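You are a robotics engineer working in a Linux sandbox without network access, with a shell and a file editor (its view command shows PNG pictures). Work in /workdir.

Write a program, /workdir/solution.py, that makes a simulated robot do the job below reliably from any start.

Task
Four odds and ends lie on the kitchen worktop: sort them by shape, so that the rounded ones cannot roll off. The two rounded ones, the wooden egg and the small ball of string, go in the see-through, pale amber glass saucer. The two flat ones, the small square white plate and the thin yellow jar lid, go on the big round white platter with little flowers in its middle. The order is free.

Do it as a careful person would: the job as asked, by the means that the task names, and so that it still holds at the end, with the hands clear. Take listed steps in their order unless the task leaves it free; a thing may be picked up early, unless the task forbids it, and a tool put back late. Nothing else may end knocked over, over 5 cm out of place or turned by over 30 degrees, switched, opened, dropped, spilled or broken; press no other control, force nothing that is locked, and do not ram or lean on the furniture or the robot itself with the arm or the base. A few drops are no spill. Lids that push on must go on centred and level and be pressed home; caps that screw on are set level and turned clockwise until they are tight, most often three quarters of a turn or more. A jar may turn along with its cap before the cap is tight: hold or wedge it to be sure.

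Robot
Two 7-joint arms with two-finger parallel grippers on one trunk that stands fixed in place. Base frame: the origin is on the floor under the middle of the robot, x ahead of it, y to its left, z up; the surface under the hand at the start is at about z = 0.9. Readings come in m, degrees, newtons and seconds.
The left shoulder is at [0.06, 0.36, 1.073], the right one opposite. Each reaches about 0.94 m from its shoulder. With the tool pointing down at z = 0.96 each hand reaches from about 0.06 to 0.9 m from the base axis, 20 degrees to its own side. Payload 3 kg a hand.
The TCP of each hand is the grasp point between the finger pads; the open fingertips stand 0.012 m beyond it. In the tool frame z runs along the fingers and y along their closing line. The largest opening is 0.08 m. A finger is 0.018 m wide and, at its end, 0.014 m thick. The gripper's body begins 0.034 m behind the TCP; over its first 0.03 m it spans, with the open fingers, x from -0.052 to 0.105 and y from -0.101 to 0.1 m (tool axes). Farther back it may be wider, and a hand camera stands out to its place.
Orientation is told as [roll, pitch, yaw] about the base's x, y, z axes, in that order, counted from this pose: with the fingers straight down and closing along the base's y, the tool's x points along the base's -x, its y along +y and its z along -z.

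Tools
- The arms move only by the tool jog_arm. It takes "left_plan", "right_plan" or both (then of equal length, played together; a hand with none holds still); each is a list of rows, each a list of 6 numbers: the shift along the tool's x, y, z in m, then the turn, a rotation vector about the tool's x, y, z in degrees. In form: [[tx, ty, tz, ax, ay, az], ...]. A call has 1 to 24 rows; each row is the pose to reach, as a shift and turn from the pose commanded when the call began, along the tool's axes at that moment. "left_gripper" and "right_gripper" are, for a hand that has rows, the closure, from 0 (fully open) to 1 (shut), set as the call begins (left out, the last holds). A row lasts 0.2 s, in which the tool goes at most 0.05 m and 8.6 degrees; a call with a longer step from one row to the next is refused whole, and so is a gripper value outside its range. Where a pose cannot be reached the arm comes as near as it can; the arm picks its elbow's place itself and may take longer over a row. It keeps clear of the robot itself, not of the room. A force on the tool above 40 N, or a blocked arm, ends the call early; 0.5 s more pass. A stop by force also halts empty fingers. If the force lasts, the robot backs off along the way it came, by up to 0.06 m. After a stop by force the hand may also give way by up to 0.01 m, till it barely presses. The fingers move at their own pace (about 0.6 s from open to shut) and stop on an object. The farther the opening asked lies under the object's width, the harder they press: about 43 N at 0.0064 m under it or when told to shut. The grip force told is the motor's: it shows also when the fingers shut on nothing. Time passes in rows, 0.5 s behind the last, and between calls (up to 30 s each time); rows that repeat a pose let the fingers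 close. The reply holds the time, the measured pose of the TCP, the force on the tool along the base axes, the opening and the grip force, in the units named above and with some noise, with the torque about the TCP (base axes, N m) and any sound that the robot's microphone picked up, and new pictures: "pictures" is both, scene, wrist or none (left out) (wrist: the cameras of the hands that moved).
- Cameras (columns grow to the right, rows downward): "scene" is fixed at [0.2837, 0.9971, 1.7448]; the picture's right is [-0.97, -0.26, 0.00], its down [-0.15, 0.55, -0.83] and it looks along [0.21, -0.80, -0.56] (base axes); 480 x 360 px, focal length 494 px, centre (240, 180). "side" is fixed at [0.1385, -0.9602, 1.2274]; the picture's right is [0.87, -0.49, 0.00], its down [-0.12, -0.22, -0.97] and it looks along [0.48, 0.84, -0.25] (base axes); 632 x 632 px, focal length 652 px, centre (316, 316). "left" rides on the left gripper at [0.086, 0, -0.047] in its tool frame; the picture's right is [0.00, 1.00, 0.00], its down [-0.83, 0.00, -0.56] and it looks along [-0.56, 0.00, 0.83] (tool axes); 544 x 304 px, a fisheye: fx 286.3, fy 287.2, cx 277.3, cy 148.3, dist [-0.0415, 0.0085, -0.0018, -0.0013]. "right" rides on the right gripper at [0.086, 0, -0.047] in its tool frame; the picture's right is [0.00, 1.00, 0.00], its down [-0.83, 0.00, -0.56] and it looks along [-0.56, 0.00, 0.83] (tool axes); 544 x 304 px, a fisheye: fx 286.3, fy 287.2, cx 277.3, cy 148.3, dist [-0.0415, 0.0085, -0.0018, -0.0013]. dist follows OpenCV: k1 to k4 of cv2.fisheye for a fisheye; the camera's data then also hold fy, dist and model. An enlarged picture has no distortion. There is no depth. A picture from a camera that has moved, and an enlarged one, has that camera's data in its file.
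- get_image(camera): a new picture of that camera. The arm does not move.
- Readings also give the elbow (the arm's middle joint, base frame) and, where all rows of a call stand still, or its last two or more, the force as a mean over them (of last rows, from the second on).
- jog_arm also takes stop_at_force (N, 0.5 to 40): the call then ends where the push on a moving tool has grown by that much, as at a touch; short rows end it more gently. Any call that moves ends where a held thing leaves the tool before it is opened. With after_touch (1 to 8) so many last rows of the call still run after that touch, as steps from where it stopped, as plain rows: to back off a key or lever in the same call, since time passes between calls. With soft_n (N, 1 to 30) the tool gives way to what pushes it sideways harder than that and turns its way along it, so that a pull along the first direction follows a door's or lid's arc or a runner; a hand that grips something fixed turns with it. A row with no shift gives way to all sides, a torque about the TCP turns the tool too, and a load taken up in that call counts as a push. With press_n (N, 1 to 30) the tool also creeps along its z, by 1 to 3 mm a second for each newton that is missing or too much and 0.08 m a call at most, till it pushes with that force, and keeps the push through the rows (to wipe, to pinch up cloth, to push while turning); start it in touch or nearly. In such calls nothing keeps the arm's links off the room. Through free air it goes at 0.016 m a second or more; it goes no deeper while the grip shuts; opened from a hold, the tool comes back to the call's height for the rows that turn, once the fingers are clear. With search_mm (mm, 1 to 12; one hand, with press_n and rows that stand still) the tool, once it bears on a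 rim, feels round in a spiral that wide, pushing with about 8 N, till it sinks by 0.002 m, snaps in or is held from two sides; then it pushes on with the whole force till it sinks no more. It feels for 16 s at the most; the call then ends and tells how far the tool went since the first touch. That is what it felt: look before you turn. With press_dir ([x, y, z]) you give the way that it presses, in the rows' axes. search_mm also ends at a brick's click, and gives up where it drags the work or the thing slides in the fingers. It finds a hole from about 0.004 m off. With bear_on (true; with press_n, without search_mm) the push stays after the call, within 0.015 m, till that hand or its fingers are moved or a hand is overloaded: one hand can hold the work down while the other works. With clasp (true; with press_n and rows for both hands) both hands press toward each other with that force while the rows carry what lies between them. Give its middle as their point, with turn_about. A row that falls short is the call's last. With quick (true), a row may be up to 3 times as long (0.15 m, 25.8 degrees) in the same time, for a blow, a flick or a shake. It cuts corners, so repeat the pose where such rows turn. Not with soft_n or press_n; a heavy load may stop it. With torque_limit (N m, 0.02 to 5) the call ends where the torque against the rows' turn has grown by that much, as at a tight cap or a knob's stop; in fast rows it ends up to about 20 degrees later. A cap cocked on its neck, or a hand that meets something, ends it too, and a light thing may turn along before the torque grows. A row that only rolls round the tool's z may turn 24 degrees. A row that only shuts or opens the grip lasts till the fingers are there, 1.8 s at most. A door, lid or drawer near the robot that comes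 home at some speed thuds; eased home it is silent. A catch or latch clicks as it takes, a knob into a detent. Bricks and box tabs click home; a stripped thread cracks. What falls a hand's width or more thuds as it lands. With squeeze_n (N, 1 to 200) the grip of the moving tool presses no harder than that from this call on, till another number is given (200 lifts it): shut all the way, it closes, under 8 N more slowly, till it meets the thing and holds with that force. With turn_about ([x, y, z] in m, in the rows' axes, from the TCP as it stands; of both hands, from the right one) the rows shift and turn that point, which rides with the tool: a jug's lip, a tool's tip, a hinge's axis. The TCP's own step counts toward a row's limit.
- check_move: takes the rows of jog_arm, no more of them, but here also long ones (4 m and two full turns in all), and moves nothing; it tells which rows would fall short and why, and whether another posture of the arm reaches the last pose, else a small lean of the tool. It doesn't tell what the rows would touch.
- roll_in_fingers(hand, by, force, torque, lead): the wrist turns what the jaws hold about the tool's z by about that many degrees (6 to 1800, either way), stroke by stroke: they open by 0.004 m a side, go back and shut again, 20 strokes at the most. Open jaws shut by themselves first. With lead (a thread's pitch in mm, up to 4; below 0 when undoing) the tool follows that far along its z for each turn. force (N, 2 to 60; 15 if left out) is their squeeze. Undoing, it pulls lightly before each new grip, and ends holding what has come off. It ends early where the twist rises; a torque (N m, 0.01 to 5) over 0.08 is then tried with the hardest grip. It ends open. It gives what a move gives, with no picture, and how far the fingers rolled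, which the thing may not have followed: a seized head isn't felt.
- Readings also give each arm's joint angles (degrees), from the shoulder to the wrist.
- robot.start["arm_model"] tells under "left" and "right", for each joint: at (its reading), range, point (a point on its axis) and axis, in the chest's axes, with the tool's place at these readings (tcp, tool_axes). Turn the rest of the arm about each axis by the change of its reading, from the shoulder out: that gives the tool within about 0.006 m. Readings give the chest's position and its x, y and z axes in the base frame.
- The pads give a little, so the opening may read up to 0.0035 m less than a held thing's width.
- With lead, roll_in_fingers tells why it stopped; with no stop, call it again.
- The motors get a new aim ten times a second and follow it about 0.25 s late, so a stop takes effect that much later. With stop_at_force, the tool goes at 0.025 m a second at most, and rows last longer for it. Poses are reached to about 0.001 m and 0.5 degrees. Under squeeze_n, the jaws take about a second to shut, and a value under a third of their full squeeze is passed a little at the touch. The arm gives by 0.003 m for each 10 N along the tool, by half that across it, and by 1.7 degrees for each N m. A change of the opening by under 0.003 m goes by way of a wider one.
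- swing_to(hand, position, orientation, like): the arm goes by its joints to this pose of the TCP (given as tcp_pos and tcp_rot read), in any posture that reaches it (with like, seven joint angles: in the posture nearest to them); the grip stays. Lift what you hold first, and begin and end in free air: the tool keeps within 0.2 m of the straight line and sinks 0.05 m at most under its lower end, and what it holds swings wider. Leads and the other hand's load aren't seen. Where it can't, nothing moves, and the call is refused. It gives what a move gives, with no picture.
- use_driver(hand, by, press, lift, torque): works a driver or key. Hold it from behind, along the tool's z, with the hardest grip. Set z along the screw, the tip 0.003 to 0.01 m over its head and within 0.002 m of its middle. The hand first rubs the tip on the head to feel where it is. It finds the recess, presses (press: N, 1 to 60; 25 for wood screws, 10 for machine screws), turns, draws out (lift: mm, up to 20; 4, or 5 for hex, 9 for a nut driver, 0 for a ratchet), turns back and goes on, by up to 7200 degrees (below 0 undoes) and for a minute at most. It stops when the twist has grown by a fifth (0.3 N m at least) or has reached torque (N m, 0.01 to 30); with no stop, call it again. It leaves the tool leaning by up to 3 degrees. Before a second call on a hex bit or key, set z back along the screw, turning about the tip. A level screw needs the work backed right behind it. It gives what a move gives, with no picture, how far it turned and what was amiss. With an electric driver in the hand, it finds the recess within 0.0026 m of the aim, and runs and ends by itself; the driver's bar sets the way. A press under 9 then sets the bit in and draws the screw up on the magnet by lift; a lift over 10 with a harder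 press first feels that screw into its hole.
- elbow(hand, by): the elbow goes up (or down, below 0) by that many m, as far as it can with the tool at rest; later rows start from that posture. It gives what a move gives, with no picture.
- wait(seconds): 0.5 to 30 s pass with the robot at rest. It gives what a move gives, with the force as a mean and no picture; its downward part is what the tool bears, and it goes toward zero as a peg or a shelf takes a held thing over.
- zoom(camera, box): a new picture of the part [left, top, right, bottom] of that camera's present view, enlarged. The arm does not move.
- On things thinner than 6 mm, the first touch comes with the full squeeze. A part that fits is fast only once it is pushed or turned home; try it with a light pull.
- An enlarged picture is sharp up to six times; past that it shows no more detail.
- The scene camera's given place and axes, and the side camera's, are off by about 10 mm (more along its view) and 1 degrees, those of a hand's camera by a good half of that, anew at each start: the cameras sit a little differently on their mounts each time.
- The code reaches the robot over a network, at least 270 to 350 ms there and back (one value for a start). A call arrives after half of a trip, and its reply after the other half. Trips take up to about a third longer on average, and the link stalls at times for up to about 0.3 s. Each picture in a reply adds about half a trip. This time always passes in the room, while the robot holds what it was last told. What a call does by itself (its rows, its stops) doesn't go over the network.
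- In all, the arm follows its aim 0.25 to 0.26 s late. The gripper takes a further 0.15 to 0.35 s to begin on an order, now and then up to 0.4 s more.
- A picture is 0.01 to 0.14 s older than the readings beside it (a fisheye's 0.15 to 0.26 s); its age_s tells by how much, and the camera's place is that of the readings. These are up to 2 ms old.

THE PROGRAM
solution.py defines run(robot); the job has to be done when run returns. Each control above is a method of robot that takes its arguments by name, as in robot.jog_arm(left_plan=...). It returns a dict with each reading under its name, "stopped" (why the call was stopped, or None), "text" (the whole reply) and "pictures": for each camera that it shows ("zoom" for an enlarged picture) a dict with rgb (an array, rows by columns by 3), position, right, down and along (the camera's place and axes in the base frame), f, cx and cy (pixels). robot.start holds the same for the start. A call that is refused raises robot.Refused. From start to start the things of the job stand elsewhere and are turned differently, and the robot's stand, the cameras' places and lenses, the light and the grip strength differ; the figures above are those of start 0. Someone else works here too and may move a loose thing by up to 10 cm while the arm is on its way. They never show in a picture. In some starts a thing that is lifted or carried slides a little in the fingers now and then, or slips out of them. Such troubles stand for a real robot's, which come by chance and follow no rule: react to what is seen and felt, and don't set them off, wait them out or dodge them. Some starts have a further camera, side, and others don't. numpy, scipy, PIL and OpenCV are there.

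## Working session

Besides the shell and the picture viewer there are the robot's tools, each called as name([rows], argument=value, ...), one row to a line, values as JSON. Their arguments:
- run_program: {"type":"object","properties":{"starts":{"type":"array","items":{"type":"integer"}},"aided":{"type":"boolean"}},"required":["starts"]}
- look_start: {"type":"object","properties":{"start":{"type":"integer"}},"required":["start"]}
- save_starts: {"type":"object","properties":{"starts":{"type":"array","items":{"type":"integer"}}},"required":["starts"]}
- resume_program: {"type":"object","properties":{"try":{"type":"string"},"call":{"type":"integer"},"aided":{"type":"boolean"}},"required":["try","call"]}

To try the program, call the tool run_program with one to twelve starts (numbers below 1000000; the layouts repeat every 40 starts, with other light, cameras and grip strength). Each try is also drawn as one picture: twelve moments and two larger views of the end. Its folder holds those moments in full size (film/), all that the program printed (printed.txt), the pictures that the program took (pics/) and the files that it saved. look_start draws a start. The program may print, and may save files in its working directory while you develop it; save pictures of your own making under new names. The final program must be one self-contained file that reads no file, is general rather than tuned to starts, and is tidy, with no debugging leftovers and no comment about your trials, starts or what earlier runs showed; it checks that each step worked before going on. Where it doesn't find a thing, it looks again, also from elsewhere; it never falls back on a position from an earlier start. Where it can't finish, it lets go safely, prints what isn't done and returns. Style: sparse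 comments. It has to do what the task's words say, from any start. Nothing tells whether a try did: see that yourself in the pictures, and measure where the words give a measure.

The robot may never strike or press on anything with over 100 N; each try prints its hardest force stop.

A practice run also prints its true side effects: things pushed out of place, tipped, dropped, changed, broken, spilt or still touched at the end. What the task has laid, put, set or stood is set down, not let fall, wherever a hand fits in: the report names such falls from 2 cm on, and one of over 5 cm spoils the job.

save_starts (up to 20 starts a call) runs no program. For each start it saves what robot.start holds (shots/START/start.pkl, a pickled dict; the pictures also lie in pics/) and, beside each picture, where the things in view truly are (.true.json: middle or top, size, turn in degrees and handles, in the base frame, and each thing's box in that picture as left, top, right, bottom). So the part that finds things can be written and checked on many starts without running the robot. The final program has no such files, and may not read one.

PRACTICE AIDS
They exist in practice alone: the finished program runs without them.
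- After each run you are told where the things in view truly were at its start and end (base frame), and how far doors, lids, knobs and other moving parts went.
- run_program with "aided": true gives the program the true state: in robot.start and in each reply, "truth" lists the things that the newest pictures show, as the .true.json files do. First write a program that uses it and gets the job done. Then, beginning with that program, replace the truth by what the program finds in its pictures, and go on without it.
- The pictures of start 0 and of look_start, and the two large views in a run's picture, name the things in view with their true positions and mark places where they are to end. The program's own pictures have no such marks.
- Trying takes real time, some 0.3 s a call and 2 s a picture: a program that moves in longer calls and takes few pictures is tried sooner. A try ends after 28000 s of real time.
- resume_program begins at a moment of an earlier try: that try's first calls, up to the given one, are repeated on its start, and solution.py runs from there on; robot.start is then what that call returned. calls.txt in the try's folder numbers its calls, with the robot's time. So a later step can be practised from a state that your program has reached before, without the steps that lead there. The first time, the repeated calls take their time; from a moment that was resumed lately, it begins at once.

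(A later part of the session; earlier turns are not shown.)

```bash
cd /workdir && cat build.sh && cat src/a_head.py src/b_see.py
```

```text
#!/bin/sh
cd /workdir; cat src/*.py > solution.py
[ "$1" = dev ] && cat dev/debug.py >> solution.py
python3 -c "import ast;ast.parse(open('solution.py').read())" && wc -l solution.py; date
"""Sort four things by shape: egg and ball into the saucer, square plate and lid onto the platter.

The hand cameras calibrate themselves, map the worktop by stereo and find the things by their
outlines. Every move is checked against that map, every step against what is seen and felt.

A pose is (x, y, z, yaw, lean about x, lean about y) in metres and degrees, in the base frame.
A spot is (x, y, z of the thing's foot, turn in radians).
"""
import heapq
from collections import Counter
from dataclasses import dataclass
from functools import cached_property
from itertools import islice, product

import cv2
import numpy as np
from scipy import ndimage
from scipy.optimize import least_squares
from scipy.spatial import cKDTree
from scipy.spatial.transform import Rotation

HANDS = ("left", "right")
TOOL_DOWN = np.diag([-1.0, 1.0, -1.0])
UP = np.array([0.0, 0.0, 1.0])
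ALL_ROUND = np.radians(np.arange(0, 360, 7.5))
WORKTOP_Z = 0.9
HEADROOM = 0.45
FINGERTIP = 0.012
FULL_GAP = 0.08
SQUEEZE = 28
TOUCH = 3.5
APPROACH = 0.055
CARRY = 0.038
LIKELY = 0.28
NORMAL_BOX, WIDE_BOX = [66, 140, 488, 156], [0, 0, 544, 304]

# The shut hand in the tool frame, mirrored in y: fingertip, finger, body, rear block, camera, wrist.
HAND_BOXES = np.array([((-0.0095, 0.0, -0.015), (0.0095, 0.014, FINGERTIP)),
                       ((-0.0095, 0.0, -0.040), (0.0095, 0.026, -0.008)),
                       ((-0.026, -0.101, -0.110), (0.026, 0.101, -0.034)),
                       ((-0.052, -0.101, -0.110), (0.033, 0.101, -0.045)),
                       ((0.020, -0.016, -0.100), (0.103, 0.016, -0.049)),
                       ((-0.080, -0.080, -0.150), (0.050, 0.080, -0.100)),
                       ((-0.050, -0.050, -0.290), (0.050, 0.050, -0.140))])


class Setback(Exception):
    """A step did not work out; the job goes on from a new look."""


@dataclass(frozen=True, eq=False)
class Kind:
    """`sure` is the likeness that settles it; `tint` bounds its yellow and red against the ground."""
    name: str
    shape: str
    radius: float
    height: float
    sure: float
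    tint: tuple
    turns: tuple = (0.0,)
    half_length: float = 0.0
    floor_radius: float = 0.0
    floor_height: float = 0.0


EGG = Kind("wooden egg", "oval", 0.0205, 0.040, 0.56, ((0.03, 0.35), (0.02, 0.40)),
           turns=tuple(np.radians(range(0, 180, 20))), half_length=0.030)
BALL = Kind("ball of string", "drum", 0.0195, 0.042, 0.42, ((0.02, 0.25), (-0.07, 0.20)))
LID = Kind("yellow lid", "drum", 0.0385, 0.011, 0.45, ((0.20, 0.90), (-0.15, 0.20)))
PLATE = Kind("square plate", "square", 0.050, 0.010, 0.55, ((-0.15, 0.03), (-0.30, 0.06)),
             turns=tuple(np.radians(range(0, 90, 6))), floor_height=0.0047)
SAUCER = Kind("glass saucer", "dish", 0.078, 0.021, 0.48, ((-0.03, 0.20), (-0.10, 0.15)),
              floor_radius=0.050, floor_height=0.005)
PLATTER = Kind("platter", "dish", 0.148, 0.022, 0.55, ((-0.15, 0.05), (-0.30, 0.02)),
               floor_radius=0.096, floor_height=0.006)
GOALS = {PLATE: PLATTER, LID: PLATTER, EGG: SAUCER, BALL: SAUCER}
DISHES, FLAT = (PLATTER, SAUCER), (PLATE, LID)


def heading(angle):
    return np.stack([np.cos(angle), np.sin(angle)], -1)


def unit(vectors):
    return vectors / np.linalg.norm(vectors, axis=-1, keepdims=True)


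def apart(a, b):
    """Distance over the worktop."""
    return np.linalg.norm(np.asarray(a)[..., :2] - np.asarray(b)[..., :2], axis=-1)


def grid(*axes):
    """All combinations of the values, as one flat array for each axis."""
    return [values.ravel() for values in np.meshgrid(*axes, indexing="ij")]


def disc(centre, radius, step):
    line = np.arange(-int(radius / step), int(radius / step) + 1) * step
    offsets = np.transpose(grid(line, line))
    return centre[:2] + offsets[np.linalg.norm(offsets, axis=1) <= radius]


def thinned(points, cell):
    """Indices of one point for each cube of that size."""
    return np.unique(np.int64(points / cell) @ [1 << 32, 1 << 16, 1], return_index=True)[1]


def rotation(pose):
    lean = Rotation.from_rotvec(pose[..., [4, 5, 3]] * [1, 1, 0], degrees=True)
    yaw = Rotation.from_rotvec(pose[..., 3:4] * UP, degrees=True)
    return (lean * yaw).as_matrix() @ TOOL_DOWN


def posed(position, yaw, pitch=0.0, roll=0.0):
    """Pitch leans the fingers ahead along the yaw, roll leans them to its left."""
    lean = (roll - 1j * pitch) * np.exp(1j * np.radians(yaw))
    return np.concatenate([position, np.stack([yaw, lean.real, lean.imag], -1)], -1)


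def shifted(pose, shift):
    return pose + np.concatenate([shift, np.zeros_like(shift)], -1)


def backed(pose, distance):
    return shifted(pose, -distance * rotation(pose)[..., 2])


def hand_boxes(gap):
    """Low and high corners of the boxes, with the fingers that far apart."""
    spread = np.outer(np.arange(len(HAND_BOXES)) < 2, (0, 0.5, 0))
    return [HAND_BOXES[:, end] + np.multiply.outer(gap, spread) for end in (0, 1)]


# ---------------------------------------------------------------------------------- pictures

class View:
    """One undistorted picture of a hand camera; `hidden` holds point sets that block it."""

    def __init__(self, picture, mount, hidden):
        self.rgb = picture["rgb"]
        self.f = picture["f"]
        self.middle = complex(picture["cx"] - 0.5, picture["cy"] - 0.5)
        u, _, v = np.linalg.svd(np.stack([picture[k] for k in ("right", "down", "along")], 1))
        self.given_axes, self.given_origin = u @ v, np.array(picture["position"])
        self.mount = mount
        blocked = np.zeros(self.rgb.shape[:2], np.uint8)
        for points in hidden:
            pixels, depth = self.project(points)
            pixels = pixels[depth > 0.01]
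            if len(pixels) > 2:
                hull = cv2.convexHull(np.int32(np.stack([pixels.real, pixels.imag], 1)))
                cv2.fillConvexPoly(blocked, hull, 1)
        self.open = cv2.dilate(blocked, np.ones((25, 25), np.uint8)) == 0
        self.open[[0, -1]] = self.open[:, [0, -1]] = False

    @property
    def axes(self):
        return self.given_axes @ self.mount.turn

    @property
    def origin(self):
        return self.given_origin + self.given_axes @ self.mount.shift

    def project(self, points):
        """Pixels as complex numbers (column + i row), and depths."""
        local = np.float32(points - self.origin) @ np.float32(self.axes)
        scale = np.float32(self.f) / np.maximum(local[..., 2], 1e-3)
        return (local[..., 0] + 1j * local[..., 1]) * scale + self.middle, local[..., 2]

    def index(self, pixels):
        rows, columns = self.open.shape
        return (np.clip(pixels.imag + 0.5, 0, rows - 1).astype(np.int32),
                np.clip(pixels.real + 0.5, 0, columns - 1).astype(np.int32))

    def rays(self, pixels):
        slope = (pixels - self.middle) / self.f
        return np.stack([slope.real, slope.imag, np.ones(slope.shape)], -1)

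    @cached_property
    def colour(self):
        """Log brightness, yellowness and redness."""
        r, g, b = np.moveaxis(np.log(cv2.GaussianBlur(np.float32(self.rgb), (0, 0), 0.7) + 10), 2, 0)
        return np.dstack([(r + g + b) / 3, g - b - 1.2 * (r - g), r - g])

    @cached_property
    def edges(self):
        """Edge direction (doubled angle, length up to 1), finely and coarsely smoothed."""
        channels = self.colour * np.float32([1.0, 0.7, 1.5])
        slope = (cv2.Scharr(channels, -1, 1, 0) + 1j * cv2.Scharr(channels, -1, 0, 1)) / 32
        square = (slope * slope).sum(2)
        tensor = np.float32(np.dstack([square.real, square.imag, (abs(slope) ** 2).sum(2)]))
        fields = []
        for sigma in (0.7, 1.8):
            t = cv2.GaussianBlur(tensor, (0, 0), sigma)
            fields.append((t[..., 0] + 1j * t[..., 1]) / (t[..., 2] + 0.012 ** 2))
        return fields

    @cached_property
    def features(self):
        grey = cv2.createCLAHE(2.0, (4, 4)).apply(cv2.cvtColor(self.rgb, cv2.COLOR_RGB2GRAY))
        sift = cv2.SIFT_create(1500, contrastThreshold=0.015, enable_precise_upscale=True)
        points, codes = sift.detectAndCompute(grey, np.uint8(self.open))
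        rays = self.rays(np.array([complex(*p.pt) for p in points], complex))
        return rays, unit(codes) if points else None


class Mount:
    """How a hand camera really sits, found from features that several of its views share."""

    def __init__(self):
        self.shift, self.turn = np.zeros(3), np.eye(3)
        self.views, self.pairs, self.rays = [], np.zeros((0, 2), int), np.zeros((0, 2, 3))

    def learn(self, views):
        if len(self.views) < 16:
            for view in views:
                self.add(view)
            self.solve()

    def add(self, view):
        rays, codes = view.features
        if len(rays) < 10:
            return
        for i, other in list(enumerate(self.views))[-8:]:
            if np.linalg.norm(other.given_origin - view.given_origin) > 0.02:
                unlike = 1 - other.features[1] @ codes.T
                nearest, least = unlike.argmin(1), unlike.min(1)
                unlike[np.arange(len(unlike)), nearest] = 2
                good = np.flatnonzero(least < 0.6 * unlike.min(1))
                good = good[::len(good) // 150 + 1]
                matched = np.stack([other.features[0][good], rays[nearest[good]]], 1)
                self.rays = np.r_[self.rays, matched]
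                self.pairs = np.r_[self.pairs, np.tile([i, len(self.views)], (len(good), 1))]
        self.views.append(view)

    def solve(self):
        if len(self.pairs) < 50:
            return
        axes = np.array([v.given_axes for v in self.views])
        origins = np.array([v.given_origin for v in self.views])

        def misses(error, chosen):
            pairs = self.pairs[chosen]
            turned = axes @ Rotation.from_rotvec(error[3:]).as_matrix()
            a, b = unit(np.einsum("npij,npj->pni", turned[pairs], self.rays[chosen]))
            eyes = (origins + axes @ error[:3])[pairs]
            base, normal = eyes[:, 1] - eyes[:, 0], np.cross(a, b)
            spread = np.sqrt((np.cross(base, a) ** 2 + np.cross(base, b) ** 2).sum(1))
            reach = (np.cross(base, b) * normal).sum(1) / ((normal ** 2).sum(1) + 1e-12)
            return self.views[0].f * (normal * base).sum(1) / spread, reach

        error = np.zeros(6)
        for gate, scale in ((8.0, 2.0), (2.0, 0.5), (1.0, 0.3)):
            miss, reach = misses(error, slice(None))
            chosen = (abs(miss) < gate) & (reach > 0.12) & (reach < 2.0)
            error = least_squares(lambda e: np.r_[misses(e, chosen)[0], e[:3] / 0.01, e[3:] / 0.02],
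                                  error, loss="cauchy", f_scale=scale, x_scale=0.01).x
        self.shift, self.turn = error[:3], Rotation.from_rotvec(error[3:]).as_matrix()


class Stereo:
    """Depth from two views that lie side by side; it is kept in the pixels of `view`."""

    def __init__(self, view, other):
        if (other.origin - view.origin) @ view.axes[:, 0] < 0:
            view, other = other, view
        base = other.origin - view.origin
        down = unit(np.cross(view.axes[:, 2], base))
        level = np.stack([unit(base), down, np.cross(unit(base), down)], 1)
        lens = np.array([[view.f, 0, view.middle.real], [0, view.f, view.middle.imag], [0, 0, 1]])
        size = view.open.shape[::-1]
        warps = [lens @ level.T @ v.axes @ np.linalg.inv(lens) for v in (view, other)]
        left, right = (cv2.warpPerspective(self.texture(v), w, size)
                       for v, w in zip((view, other), warps))
        shift = self.match(left, right)
        shift = cv2.warpPerspective(shift, warps[0], size,
                                    flags=cv2.INTER_NEAREST | cv2.WARP_INVERSE_MAP)
        rows, columns = np.indices(shift.shape)
        rays = view.rays(columns + 1j * rows)
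        forward = rays @ (view.axes.T @ level[:, 2])
        depth = view.f * np.linalg.norm(base) / np.maximum(shift, 1) / forward
        self.view, self.base = view, np.linalg.norm(base)
        self.depth = np.where((shift > 12) & view.open, depth, np.nan)
        self.local = (rays * self.depth[..., None])[::2, ::2].reshape(-1, 3)
        self.local = self.local[np.isfinite(self.local[:, 2])]

    @staticmethod
    def texture(view):
        detail = view.colour[..., 0] - cv2.GaussianBlur(view.colour[..., 0], (0, 0), 4)
        detail /= np.sqrt(cv2.GaussianBlur(detail * detail, (0, 0), 4)) + 0.012
        return detail * view.open

    @staticmethod
    def match(left, right, span=128):
        matcher = cv2.StereoSGBM_create(0, span, 7, P1=400, P2=3200, disp12MaxDiff=1,
                                        preFilterCap=40, uniquenessRatio=12,
                                        mode=cv2.STEREO_SGBM_MODE_HH)
        padded = [np.uint8(np.clip(128 + 50 * np.pad(i, ((0, 0), (span, 0))), 0, 255))
                  for i in (left, right)]
        raw = np.ascontiguousarray(matcher.compute(*padded)[:, span:])
        rows, columns = np.indices(raw.shape, np.float32)
        moved = cv2.remap(right, columns - raw / np.float32(16), rows, cv2.INTER_LINEAR)
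        both, first, second = (cv2.blur(i, (9, 9)) for i in (left * moved, left ** 2, moved ** 2))
        raw[both < 0.6 * np.sqrt(abs(first * second) + 1e-6)] = 0
        return cv2.filterSpeckles(raw, 0, 150, 16)[0] / np.float32(16)

    @property
    def points(self):
        return self.local @ self.view.axes.T + self.view.origin

    def votes(self, points):
        """For a point where this pair sees a surface, against where it sees through; more if near."""
        pixels, depth = self.view.project(points)
        beyond = self.depth[self.view.index(pixels)] - depth
        slack = 0.004 + 0.7 * depth ** 2 / (self.view.f * self.base)
        vote = (abs(beyond) < slack) * 1.0 - (beyond > 1.5 * slack)
        return (depth > 0.05) * vote / np.linalg.norm(points - self.view.origin, axis=1) ** 2


# ---------------------------------------------------------------------------- finding things

def outline(kind, spots, eye, count):
    """The contour that a thing shows to a camera at `eye`, for each of the spots."""
    circle = heading(np.linspace(0, 2 * np.pi, count, endpoint=False))
    foot, ahead = spots[:, None, :3], heading(spots[:, 3:])
    along = np.dstack([ahead, np.zeros((len(spots), 1))])
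    across = np.cross(UP, along)
    if kind.shape == "oval":
        centre = foot + UP * kind.height / 2
        sizes = np.array([kind.half_length, kind.radius, kind.height / 2])
        frame = np.concatenate([along, across, np.broadcast_to(UP, along.shape)], 1)
        sight = (eye - centre) @ frame.transpose(0, 2, 1) / sizes
        near = 1 / (sight ** 2).sum(2, keepdims=True)
        first = unit(np.cross(sight, [0.01, 0.02, 1.0]))
        ring = circle[:, :1] * first + circle[:, 1:] * unit(np.cross(sight, first))
        return centre + ((sight * near + np.sqrt(abs(1 - near)) * ring) * sizes) @ frame
    if kind.shape == "square":
        circle = np.clip(1.15 * circle / abs(circle).max(1, keepdims=True), -0.98, 0.98)
    rim = kind.radius * (circle[:, :1] * along + circle[:, 1:] * across)
    rise = kind.height - 0.0015
    if kind.shape == "drum":
        facing = (unit(rim) * unit((eye - foot) * [1, 1, 0] + 1e-9)).sum(2, keepdims=True)
        rise = kind.height * (0.5 - 0.39 * np.clip(2.6 * facing, -1, 1))
    return foot + rim + UP * rise


def match(kind, spots, views, fine):
    """How well the outline at each spot follows the edges of the views, from about 0 to 1."""
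    total, weight = np.zeros(len(spots)), np.full(len(spots), 0.25)
    for view in views:
        pixels, depth = view.project(spots[:, :3])
        distance = np.linalg.norm(spots[:, :3] - view.origin, axis=1)
        inside = abs(pixels - view.middle) < view.f * (1.3 + kind.radius / distance)
        some = np.flatnonzero(inside & (depth > 0.04) & (distance < 0.85))
        if not len(some):
            continue
        pixels, _ = view.project(outline(kind, spots[some], view.origin, 96 if fine else 32))
        tangent = (np.roll(pixels, 1, 1) - np.roll(pixels, -1, 1)) ** 2
        index = view.index(pixels)
        if fine:
            edges = ndimage.map_coordinates(view.edges[0], [pixels.imag, pixels.real], order=1)
        else:
            edges = view.edges[1][index]
        seen = view.open[index] * np.minimum(0.35 / distance[some, None], 1.5) ** 2
        total[some] -= (seen * (edges * tangent.conj()).real / (abs(tangent) + 1e-9)).mean(1)
        weight[some] += seen.mean(1)
    return total / weight


def tint(kind, spot, views):
    """Colour inside the outline less the colour just outside it."""
    steps, weights = [], []
    for view in views:
        pixels, depth = view.project(outline(kind, spot[None], view.origin, 32)[0])
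        middle = pixels.mean()
        inner, outer = (view.index(middle + np.outer(k, pixels - middle).ravel())
                        for k in ((0.3, 0.5, 0.7), 1 + np.array([0.012, 0.02]) / kind.radius))
        if depth.min() > 0.03 and min(view.open[inner].mean(), view.open[outer].mean()) > 0.4:
            inner, outer = (np.median(view.colour[i][view.open[i]], 0) for i in (inner, outer))
            steps.append(inner - outer)
            weights.append(depth.mean() ** -2)
    return np.average(steps, 0, weights) if steps else np.zeros(3)


def refine(kind, spot, views):
    turning = len(kind.turns) > 1
    for step in (0.002, 0.0007, 0.00025):
        line = np.arange(-2, 3) * step
        turns = line[::2] / kind.radius * (2 if kind is EGG else 1) if turning else [0]
        spots = spot + np.transpose(grid(line, line, [0], turns))
        for _ in range(3):
            scores = match(kind, spots, views, True)
            best = spots[scores.argmax()]
            if np.allclose(best, spot):
                break
            spots, spot = spots + best - spot, best
    return spot, scores.max()


def candidates(kind, feet, views, count):
    """The best few spots among the given foot points, each with the score of its outline."""
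    scores = np.array([match(kind, np.c_[feet, np.full(len(feet), turn)], views, False)
                       for turn in kind.turns])
    spots = np.c_[feet, np.array(kind.turns)[scores.argmax(0)]]
    scores = scores.max(0)
    found = []
    while len(found) < count and len(scores) and scores.max() > 0.15:
        spot = spots[scores.argmax()]
        scores[np.linalg.norm(feet[:, :2] - spot[:2], axis=1) < 0.016] = 0
        found.append(refine(kind, spot, views))
    return found


def likeness(kind, spot, score, views):
    """The outline's score, less a penalty for the wrong colour."""
    low, high = np.array(kind.tint).T
    steps = tint(kind, spot, views)[1:]
    return score - 2.0 * np.maximum(0, np.maximum(low - steps, steps - high)).sum()


def detect(kind, feet, views, count=6):
    """(likeness, spot) pairs, best first; egg and ball must each fit better than the other."""
    found = []
    for spot, score in candidates(kind, feet, views, count):
        value = likeness(kind, spot, score, views)
        rival = {EGG: BALL, BALL: EGG}.get(kind)
        if rival and value > 0.2:
            near = disc(spot, 0.009, 0.003)
            for other, other_score in candidates(rival, np.insert(near, 2, spot[2], 1), views, 1):
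                value -= 3 * max(0.0, likeness(rival, other, other_score, views) - value)
        found.append((value, spot))
    return sorted(found, key=lambda pair: -pair[0])
```

```bash
cd /workdir && cat src/c_room.py src/d_arm.py
```

```text
# ---------------------------------------------------------------------------------- the room

def dish_height(dish, distance):
    return np.interp(distance, (dish.floor_radius, dish.radius), (dish.floor_height, dish.height))


def extent(kind, angle):
    """How far a thing reaches from its middle, at that angle to its length."""
    along, across = abs(np.cos(angle)), abs(np.sin(angle))
    if kind.shape == "square":
        return kind.radius * (along + across)
    return np.hypot((kind.half_length or kind.radius) * along, kind.radius * across)


def reach(kind, spots, origin):
    """How far a thing at each of the spots reaches from `origin`, in all directions."""
    offsets = (spots[..., :2] - origin[:2]) @ heading(ALL_ROUND).T
    return offsets + extent(kind, ALL_ROUND - spots[..., 3:])


def gap_between(kind, spots, other, other_spot):
    return (-reach(kind, spots, other_spot) - extent(other, ALL_ROUND - other_spot[3])).max(-1)


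def surface(kind, spot):
    """Points on a thing's surface; a dish's flat floor is left out."""
    if kind.shape == "dish":
        radii = np.linspace(kind.floor_radius + 0.004, kind.radius + 0.002, 7)
        layers = zip(radii / kind.radius, dish_height(kind, radii))
    elif kind.shape == "oval":
        angles = np.linspace(0.2, np.pi - 0.2, 9)
        layers = zip(np.sin(angles), kind.height / 2 * (1 - np.cos(angles)))
    else:
        layers = [(1, z) for z in np.linspace(0, kind.height, 2 + int(kind.height / 0.01))]
        layers += [(scale, kind.height) for scale in (0.25, 0.5, 0.75)]
    ring = heading(np.linspace(0, 2 * np.pi, 8 * int(kind.radius * 160), endpoint=False))
    if kind.shape == "square":
        ring /= abs(ring).max(1, keepdims=True)
    ring *= (kind.half_length or kind.radius, kind.radius)
    ring = ring @ heading(spot[3] + np.array([0, np.pi / 2]))
    return spot[:3] + np.vstack([np.insert(scale * ring, 2, z, 1) for scale, z in layers])


def solid(points, level):
    """The points without the specks that false stereo matches leave in the air."""
    if not len(points):
        return points
    cells = tuple(np.int32((points - points.min(0)) / 0.008).T)
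    filled = np.zeros(np.max(cells, 1) + 1, bool)
    filled[cells] = True
    group = ndimage.label(filled, np.ones((3, 3, 3)))[0][cells]
    size, low = np.bincount(group), np.bincount(group, points[:, 2] < level + 0.03)
    return points[(size >= np.where(low > 0, 8, 40))[group]]


class Room:
    """The worktop, what stands on it, and where the things of the job were last seen."""
    CELL, CORNER, SHAPE = 0.005, np.array([-0.1, -1.2]), (280, 480)

    def __init__(self):
        self.level = WORKTOP_Z
        self.pairs, self.spots, self.history = [], {}, []
        self.points = self.raised = np.zeros((0, 3))

    def add(self, pair, limbs):
        points = pair.points
        keep = (points[:, 2] > self.level - 0.03) & (points[:, 2] < self.level + 0.5)
        keep &= (apart(points, (0, 0)) < 1.25) & (cKDTree(limbs).query(points)[0] > 0.13)
        keep = np.flatnonzero(keep)
        pair.local = pair.local[keep[thinned(points[keep], 0.004)]]
        self.pairs.append(pair)
        self.points = np.vstack([p.points for p in self.pairs])
        heights = self.points[:, 2]
        if (abs(heights - self.level) < 0.01).sum() > 2000:
            for band in (0.02, 0.008, 0.004):
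                self.level = np.median(heights[abs(heights - self.level) < band])
        raised = self.points[heights > self.level + 0.014]
        raised = raised[thinned(raised, 0.005)]
        self.raised = solid(raised[sum(p.votes(raised) for p in self.pairs) > 0.5], self.level)

    def note(self, kind, spot):
        self.spots[kind] = spot
        self.history.append((kind, spot))

    def clutter(self):
        """Raised points that do not belong to a thing of the job, where it is or has been."""
        points = self.raised
        for kind, spot in self.history:
            beside = apart(points, spot) > extent(kind, ALL_ROUND).max() + 0.012
            points = points[beside | (points[:, 2] > spot[2] + 0.06)]
        return points

    def obstacles(self, *ignored):
        things = [surface(kind, spot) for kind, spot in self.spots.items() if kind not in ignored]
        return np.vstack([self.clutter(), *things])

    def feet(self, kind, places):
        """The places, each at the height of the worktop or of the dish that stands there."""
        heights = np.zeros(len(places))
        for dish in DISHES:
            if kind not in DISHES and dish in self.spots:
                distance = apart(places, self.spots[dish])
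                heights = np.where(distance < dish.radius, dish_height(dish, distance), heights)
        return np.c_[places, self.level + heights]

    def worktop(self, tolerance, hole):
        """Places seen level with the worktop, holes filled, and how far inside its edges they are."""
        points = self.points[abs(self.points[:, 2] - self.level) < tolerance]
        cells = np.int32((points[:, :2] - self.CORNER) / self.CELL)
        cells = cells[((cells >= 0) & (cells < self.SHAPE)).all(1)]
        seen = np.zeros(self.SHAPE, np.uint8)
        seen[tuple(cells.T)] = 1
        seen = cv2.morphologyEx(seen, cv2.MORPH_CLOSE, np.ones((int(hole / self.CELL) | 1,) * 2))
        inside = ndimage.distance_transform_edt(seen)[seen > 0] * self.CELL
        return (np.argwhere(seen) + 0.5) * self.CELL + self.CORNER, inside

    def holds(self, dish, kind):
        if dish not in self.spots or kind not in self.spots:
            return False
        return reach(kind, self.spots[kind], self.spots[dish]).max() < dish.radius - 0.004


class Space:
    """Tells how much room an arm's hand, and what it holds, has among some obstacle points."""
    AMPLE, ROUNDING = 0.025, 0.005

    def __init__(self, arm, points, level):
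        self.arm, self.points, self.level = arm, np.float32(points), level
        self.tree = cKDTree(points, balanced_tree=False)

    def nearest(self, points, limit):
        return self.tree.query(points, distance_upper_bound=limit)[0]

    def distances(self, poses, gaps):
        """From the hand at each pose to the nearest point: up to AMPLE, below 0 if it is inside."""
        middles = backed(poses, 0.11)[:, :3]
        around = (self.points > middles.min(0) - 0.21) & (self.points < middles.max(0) + 0.21)
        axes = np.float32(rotation(poses).transpose(0, 2, 1))
        local = axes @ self.points[around.all(1)].T - axes @ np.float32(poses[:, :3, None])
        local[:, 1] = abs(local[:, 1])
        boxes = np.float32(HAND_BOXES)[..., None]
        close = (local > boxes.min((0, 1)) - self.AMPLE) & (local < boxes.max((0, 1)) + self.AMPLE)
        which, point = np.nonzero(close.all(1))
        from_tcp = np.ascontiguousarray(local[which, :, point].T)
        from_finger = from_tcp - np.float32(np.outer((0, 0.5, 0), gaps[which]))
        squares = [((points - np.clip(points, low + self.ROUNDING, high - self.ROUNDING)) ** 2).sum(0)
                   for points, (low, high) in zip([from_finger] * 2 + [from_tcp] * len(boxes), boxes)]
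        distances = np.full(len(poses), self.AMPLE)
        np.minimum.at(distances, which, np.sqrt(np.min(squares, 0), dtype=float) - self.ROUNDING)
        return distances

    def clearance(self, poses, gaps, load=None):
        gaps, turns = np.broadcast_to(gaps, len(poses)), rotation(poses)
        low, high = hand_boxes(gaps)
        up = turns[:, None, 2].copy()
        up[..., 1] = -abs(up[..., 1])
        lowest = poses[:, 2:3] - self.level + np.minimum(low * up, high * up).sum(2)
        rooms = [self.distances(poses, gaps), lowest[:, 2:].min(1),
                 self.nearest(self.arm.wrist(poses), 0.12) - 0.085]
        if load is not None:
            held = load @ turns.transpose(0, 2, 1) + poses[:, None, :3]
            rooms.append(self.nearest(held, self.AMPLE).min(1))
        return np.where(lowest[:, :2].min(1) > 0, np.min(rooms, 0), -self.ROUNDING)

    def ranked(self, poses, costs, gaps, least):
        """Indices of reachable poses with enough clearance, cheapest and roomiest first."""
        gaps = np.broadcast_to(gaps, len(poses))
        order = np.argsort(costs)[:np.isfinite(costs).sum()]
        order = order[self.arm.reaches(poses[order])][:4000] if len(order) else order
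        waiting = []
        for first in range(0, len(order), 40):
            some = order[first:first + 40]
            while waiting and waiting[0][0] <= costs[some[0]]:
                yield heapq.heappop(waiting)[1]
            rooms = self.clearance(poses[some], gaps[some])
            for i, room in zip(some[rooms >= least], rooms[rooms >= least]):
                tightness = 8 * (1 - room / self.AMPLE) ** 2 + 600 * max(0.0, 0.006 - room)
                heapq.heappush(waiting, (costs[i] + tightness, i))
        while waiting:
            yield heapq.heappop(waiting)[1]

    def approachable(self, poses, costs, gaps, least):
        """As ranked, but only poses that the hand can also come to, and leave, along its fingers."""
        gaps, backs = np.broadcast_to(gaps, len(poses)), np.linspace(0, APPROACH, 5)[1:, None]
        for i in self.ranked(poses, costs, gaps, least):
            if self.clearance(backed(poses[i], backs), gaps[i]).min() >= least:
                yield i

    def ways(self, goal):
        """Waypoints to the goal: straight, then drawn back, round the side or higher up."""
        ends = np.array([self.arm.pose, goal])
        outward = ends[:, :2] - self.arm.shoulder[:2]
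        spare = np.maximum(np.linalg.norm(outward, axis=1, keepdims=True) - 0.36, 0)
        across = np.cross(UP, ends[1, :3] - ends[0, :3]) / (apart(*ends) + 0.01)
        asides = (0, 0.05, -0.05, 0.1, -0.1) if self.arm.held else (0,)
        detours = product((0, 0.02, 0.05, 0.09, 0.14, 0.2), (0, 0.05, 0.11, 0.2), asides)
        for rise, back, aside in sorted(detours, key=lambda d: 4 * d[0] + d[1] + abs(d[2])):
            corners = ends.copy()
            corners[:, 2] = np.maximum(ends[:, 2], ends[:, 2].min() + rise)
            corners[:, :2] -= np.minimum(back, spare) * unit(outward)
            bend = [shifted(corners.mean(0), aside * across)] if aside else []
            yield [corners[0], *bend, corners[1], goal]

    def route(self, goal, onward=()):
        """The first clear way to the goal, or None; it may be as tight as its ends only near them."""
        arm = self.arm
        ends = np.array([arm.pose, goal])
        at_ends = self.clearance(ends, arm.gap, arm.load) - 0.002

        def clear(way):
            poses = between([arm.pose, *way], 0.01, 5)
            from_ends = np.linalg.norm(poses[:, None, :3] - ends[:, :3], axis=2)
            needed = np.minimum((at_ends + 0.1 * from_ends).min(1), 0.014)
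            return (arm.reaches(poses, slack=1).all()
                    and (self.clearance(poses, arm.gap, arm.load) >= needed).all())

        ways = islice(filter(clear, self.ways(goal)), 4)
        return next((way for way in ways if arm.can_follow([*way, *onward])), None)


# ---------------------------------------------------------------------------------- the arms

def step_count(a, b, stride, twist):
    steps = max(np.linalg.norm((b - a)[:3]) / stride, np.linalg.norm((b - a)[3:]) / twist)
    return int(np.ceil(steps - 1e-6))


def between(way, stride, twist):
    """Evenly spaced poses along the waypoints, without the first."""
    legs = [np.linspace(a, b, step_count(a, b, stride, twist) + 1)[1:] for a, b in zip(way, way[1:])]
    poses = np.vstack(legs)
    return poses if len(poses) else np.array(way[-1:])


class Arm:
    """One arm; `pose` is what it was last told, `measured` where it really is."""

    def __init__(self, robot, side):
        self.robot, self.side, self.reading = robot, side, robot.start
        self.mirror = 1 if side == "right" else -1
        self.shoulder = np.add(robot.start["arm_model"][side]["point"][0], robot.start["chest position"])
        self.home = posed(self.shoulder + [0.30, -0.03 * self.mirror, 0.10], 0)
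        self.pose = self.home
        self.pose = self.measured
        self.mount = Mount()
        self.held = self.load = None

    @property
    def gap(self):
        return self.reading[f"{self.side}_finger_gap"]

    @property
    def parked(self):
        return np.allclose(self.pose, self.home)

    @property
    def measured(self):
        turn = Rotation.from_euler("xyz", self.reading[f"{self.side}_tcp_rot"], degrees=True)
        axis = np.cross(UP, turn.apply(UP))
        lean = Rotation.from_rotvec(axis / np.sinc(np.arcsin(np.linalg.norm(axis)) / np.pi))
        yaw = (lean.inv() * turn).as_rotvec(degrees=True)[2]
        yaw += 360 * round((self.pose[3] - yaw) / 360)
        return np.r_[self.reading[f"{self.side}_tcp_pos"], yaw, lean.as_rotvec(degrees=True)[:2]]

    def limbs(self):
        """Points along the arm, from the shoulder to the gripper."""
        joints = [self.shoulder, self.reading[f"{self.side}_elbow"], self.wrist(self.pose),
                  backed(self.pose, 0.24)[:3], backed(self.pose, 0.06)[:3]]
        return np.vstack([np.linspace(a, b, 10) for a, b in zip(joints, joints[1:])])

    def bearing(self, places):
        offset = places[..., :2] - self.shoulder[:2]
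        return np.degrees(np.arctan2(offset[..., 1], offset[..., 0]))

    def wrist(self, poses):
        axis = rotation(poses)[..., 2]
        flange = poses[..., :3] - 0.207 * axis
        inward = self.shoulder - flange
        return flange + 0.088 * unit(inward - axis * (inward * axis).sum(-1, keepdims=True))

    def reaches(self, poses, slack=0):
        """Within the arm's span and the wrist's twist and, far out, low enough for wall cabinets."""
        span = np.linalg.norm(self.wrist(poses) - self.shoulder, axis=-1)
        twist = self.mirror * (poses[..., 3] - self.bearing(poses))
        top = backed(poses, 0.3)
        near = apart(top, (0, 0)) < 0.69 + 0.03 * slack
        low = top[..., 2] < WORKTOP_Z + HEADROOM + 0.01 * slack
        return ((near | low) & (span > 0.215 - 0.01 * slack) & (span < 0.704 + 0.008 * slack)
                & (abs(twist - 46) < 154 + 6 * slack))

    def plan(self, poses):
        """The poses as rows of shifts and turns along the tool's present axes."""
        axes = rotation(self.pose)
        turns = Rotation.from_matrix(axes.T @ rotation(poses)).as_rotvec(degrees=True)
        for before, now in zip(turns, turns[1:]):
            if np.linalg.norm(now - before) > 180:
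                now -= 360 * unit(now)
        return {f"{self.side}_plan": np.c_[(poses[:, :3] - self.pose[:3]) @ axes, turns].tolist()}

    def can_follow(self, way):
        try:
            reply = self.robot.check_move(**self.plan(between([self.pose, *way], 0.2, 40)))
        except self.robot.Refused:
            return False
        return "fall short" not in reply["text"]

    def jog(self, poses, **options):
        """Play the poses; tell whether a touch ended the call."""
        try:
            self.reading = self.robot.jog_arm(**self.plan(poses), **options)
        except self.robot.Refused as refusal:
            raise Setback(f"a move of the {self.side} arm was refused: {refusal}") from None
        stopped, line = self.reading["stopped"], between([self.pose, *poses], 0.0002, 1)
        self.pose = poses[-1]
        if stopped:
            self.pose = line[np.linalg.norm(line[:, :3] - self.measured[:3], axis=1).argmin()]
        touched = bool(stopped) and "as much as was asked" in stopped
        error = self.measured - self.pose
        if np.linalg.norm(error[:3]) > 0.012 or abs(error[3:]).max() > 4 or (stopped and not touched):
            self.pose = self.measured
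            raise Setback(f"the {self.side} arm did not get through: {stopped or 'it fell short'}")
        return touched

    def follow(self, way, stride=0.03):
        """Go through the waypoints, easing into each, in as few calls as will do."""
        batch, start = [], self.pose
        for end in between([start, *way], 22 * stride, 22 * 4.8):
            count = step_count(start, end, stride, 4.8) + 1
            share = np.linspace(0, 1, count + 1)[1:]
            if len(batch) + count > 24:
                self.jog(np.array(batch))
                batch = []
            batch += list(start + np.outer(share ** 2 * (3 - 2 * share), end - start))
            start = end
        self.jog(np.array(batch + batch[-1:])[:24])

    def nudge(self, shift):
        self.follow([shifted(self.pose, shift)], stride=0.012)

    def settle(self, position, tolerance):
        """Work off the arm's own error until the hand is there, to `tolerance` across the fingers."""
        for _ in range(4):
            error = position - self.measured[:3]
            across = error @ rotation(self.pose)[:, 1]
            if abs(across) < tolerance and np.linalg.norm(error) < 0.0035:
                return
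            self.nudge(error)

    def feel(self, shift, creep=0.022):
        """Move by that much, the last `creep` of it very slowly; stop at a touch and tell of it."""
        end = shifted(self.pose, shift)
        slow = shifted(end, -unit(shift) * min(creep, np.linalg.norm(shift)))
        poses = np.vstack([between([self.pose, slow], 0.005, 1), between([slow, end], 0.002, 1)])
        return any(self.jog(poses[i:i + 24], stop_at_force=TOUCH) for i in range(0, len(poses), 24))

    def grip(self, gap):
        closure = float(np.clip(1 - gap / FULL_GAP, 0, 1))
        for _ in range(3):
            before = self.gap
            self.jog(np.tile(self.pose, (3, 1)), squeeze_n=SQUEEZE, **{f"{self.side}_gripper": closure})
            gripping = gap == 0 and self.reading[f"{self.side}_grasp_force"] > 0.5 * SQUEEZE
            if gripping or abs(self.gap - gap) < 0.002 or abs(self.gap - before) < 0.0003:
                return

    def view(self, box=NORMAL_BOX):
        picture = self.robot.zoom(camera=self.side, box=box)["pictures"]["zoom"]
        parts = [np.transpose(grid(*zip(low, high))) * (1, side, 1)
                 for low, high in islice(zip(*hand_boxes(self.gap)), 3) for side in (-1, 1)]
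        parts += [] if self.load is None else [self.load]
        here = self.measured
        return View(picture, self.mount, [part @ rotation(here).T + here[:3] for part in parts])
```

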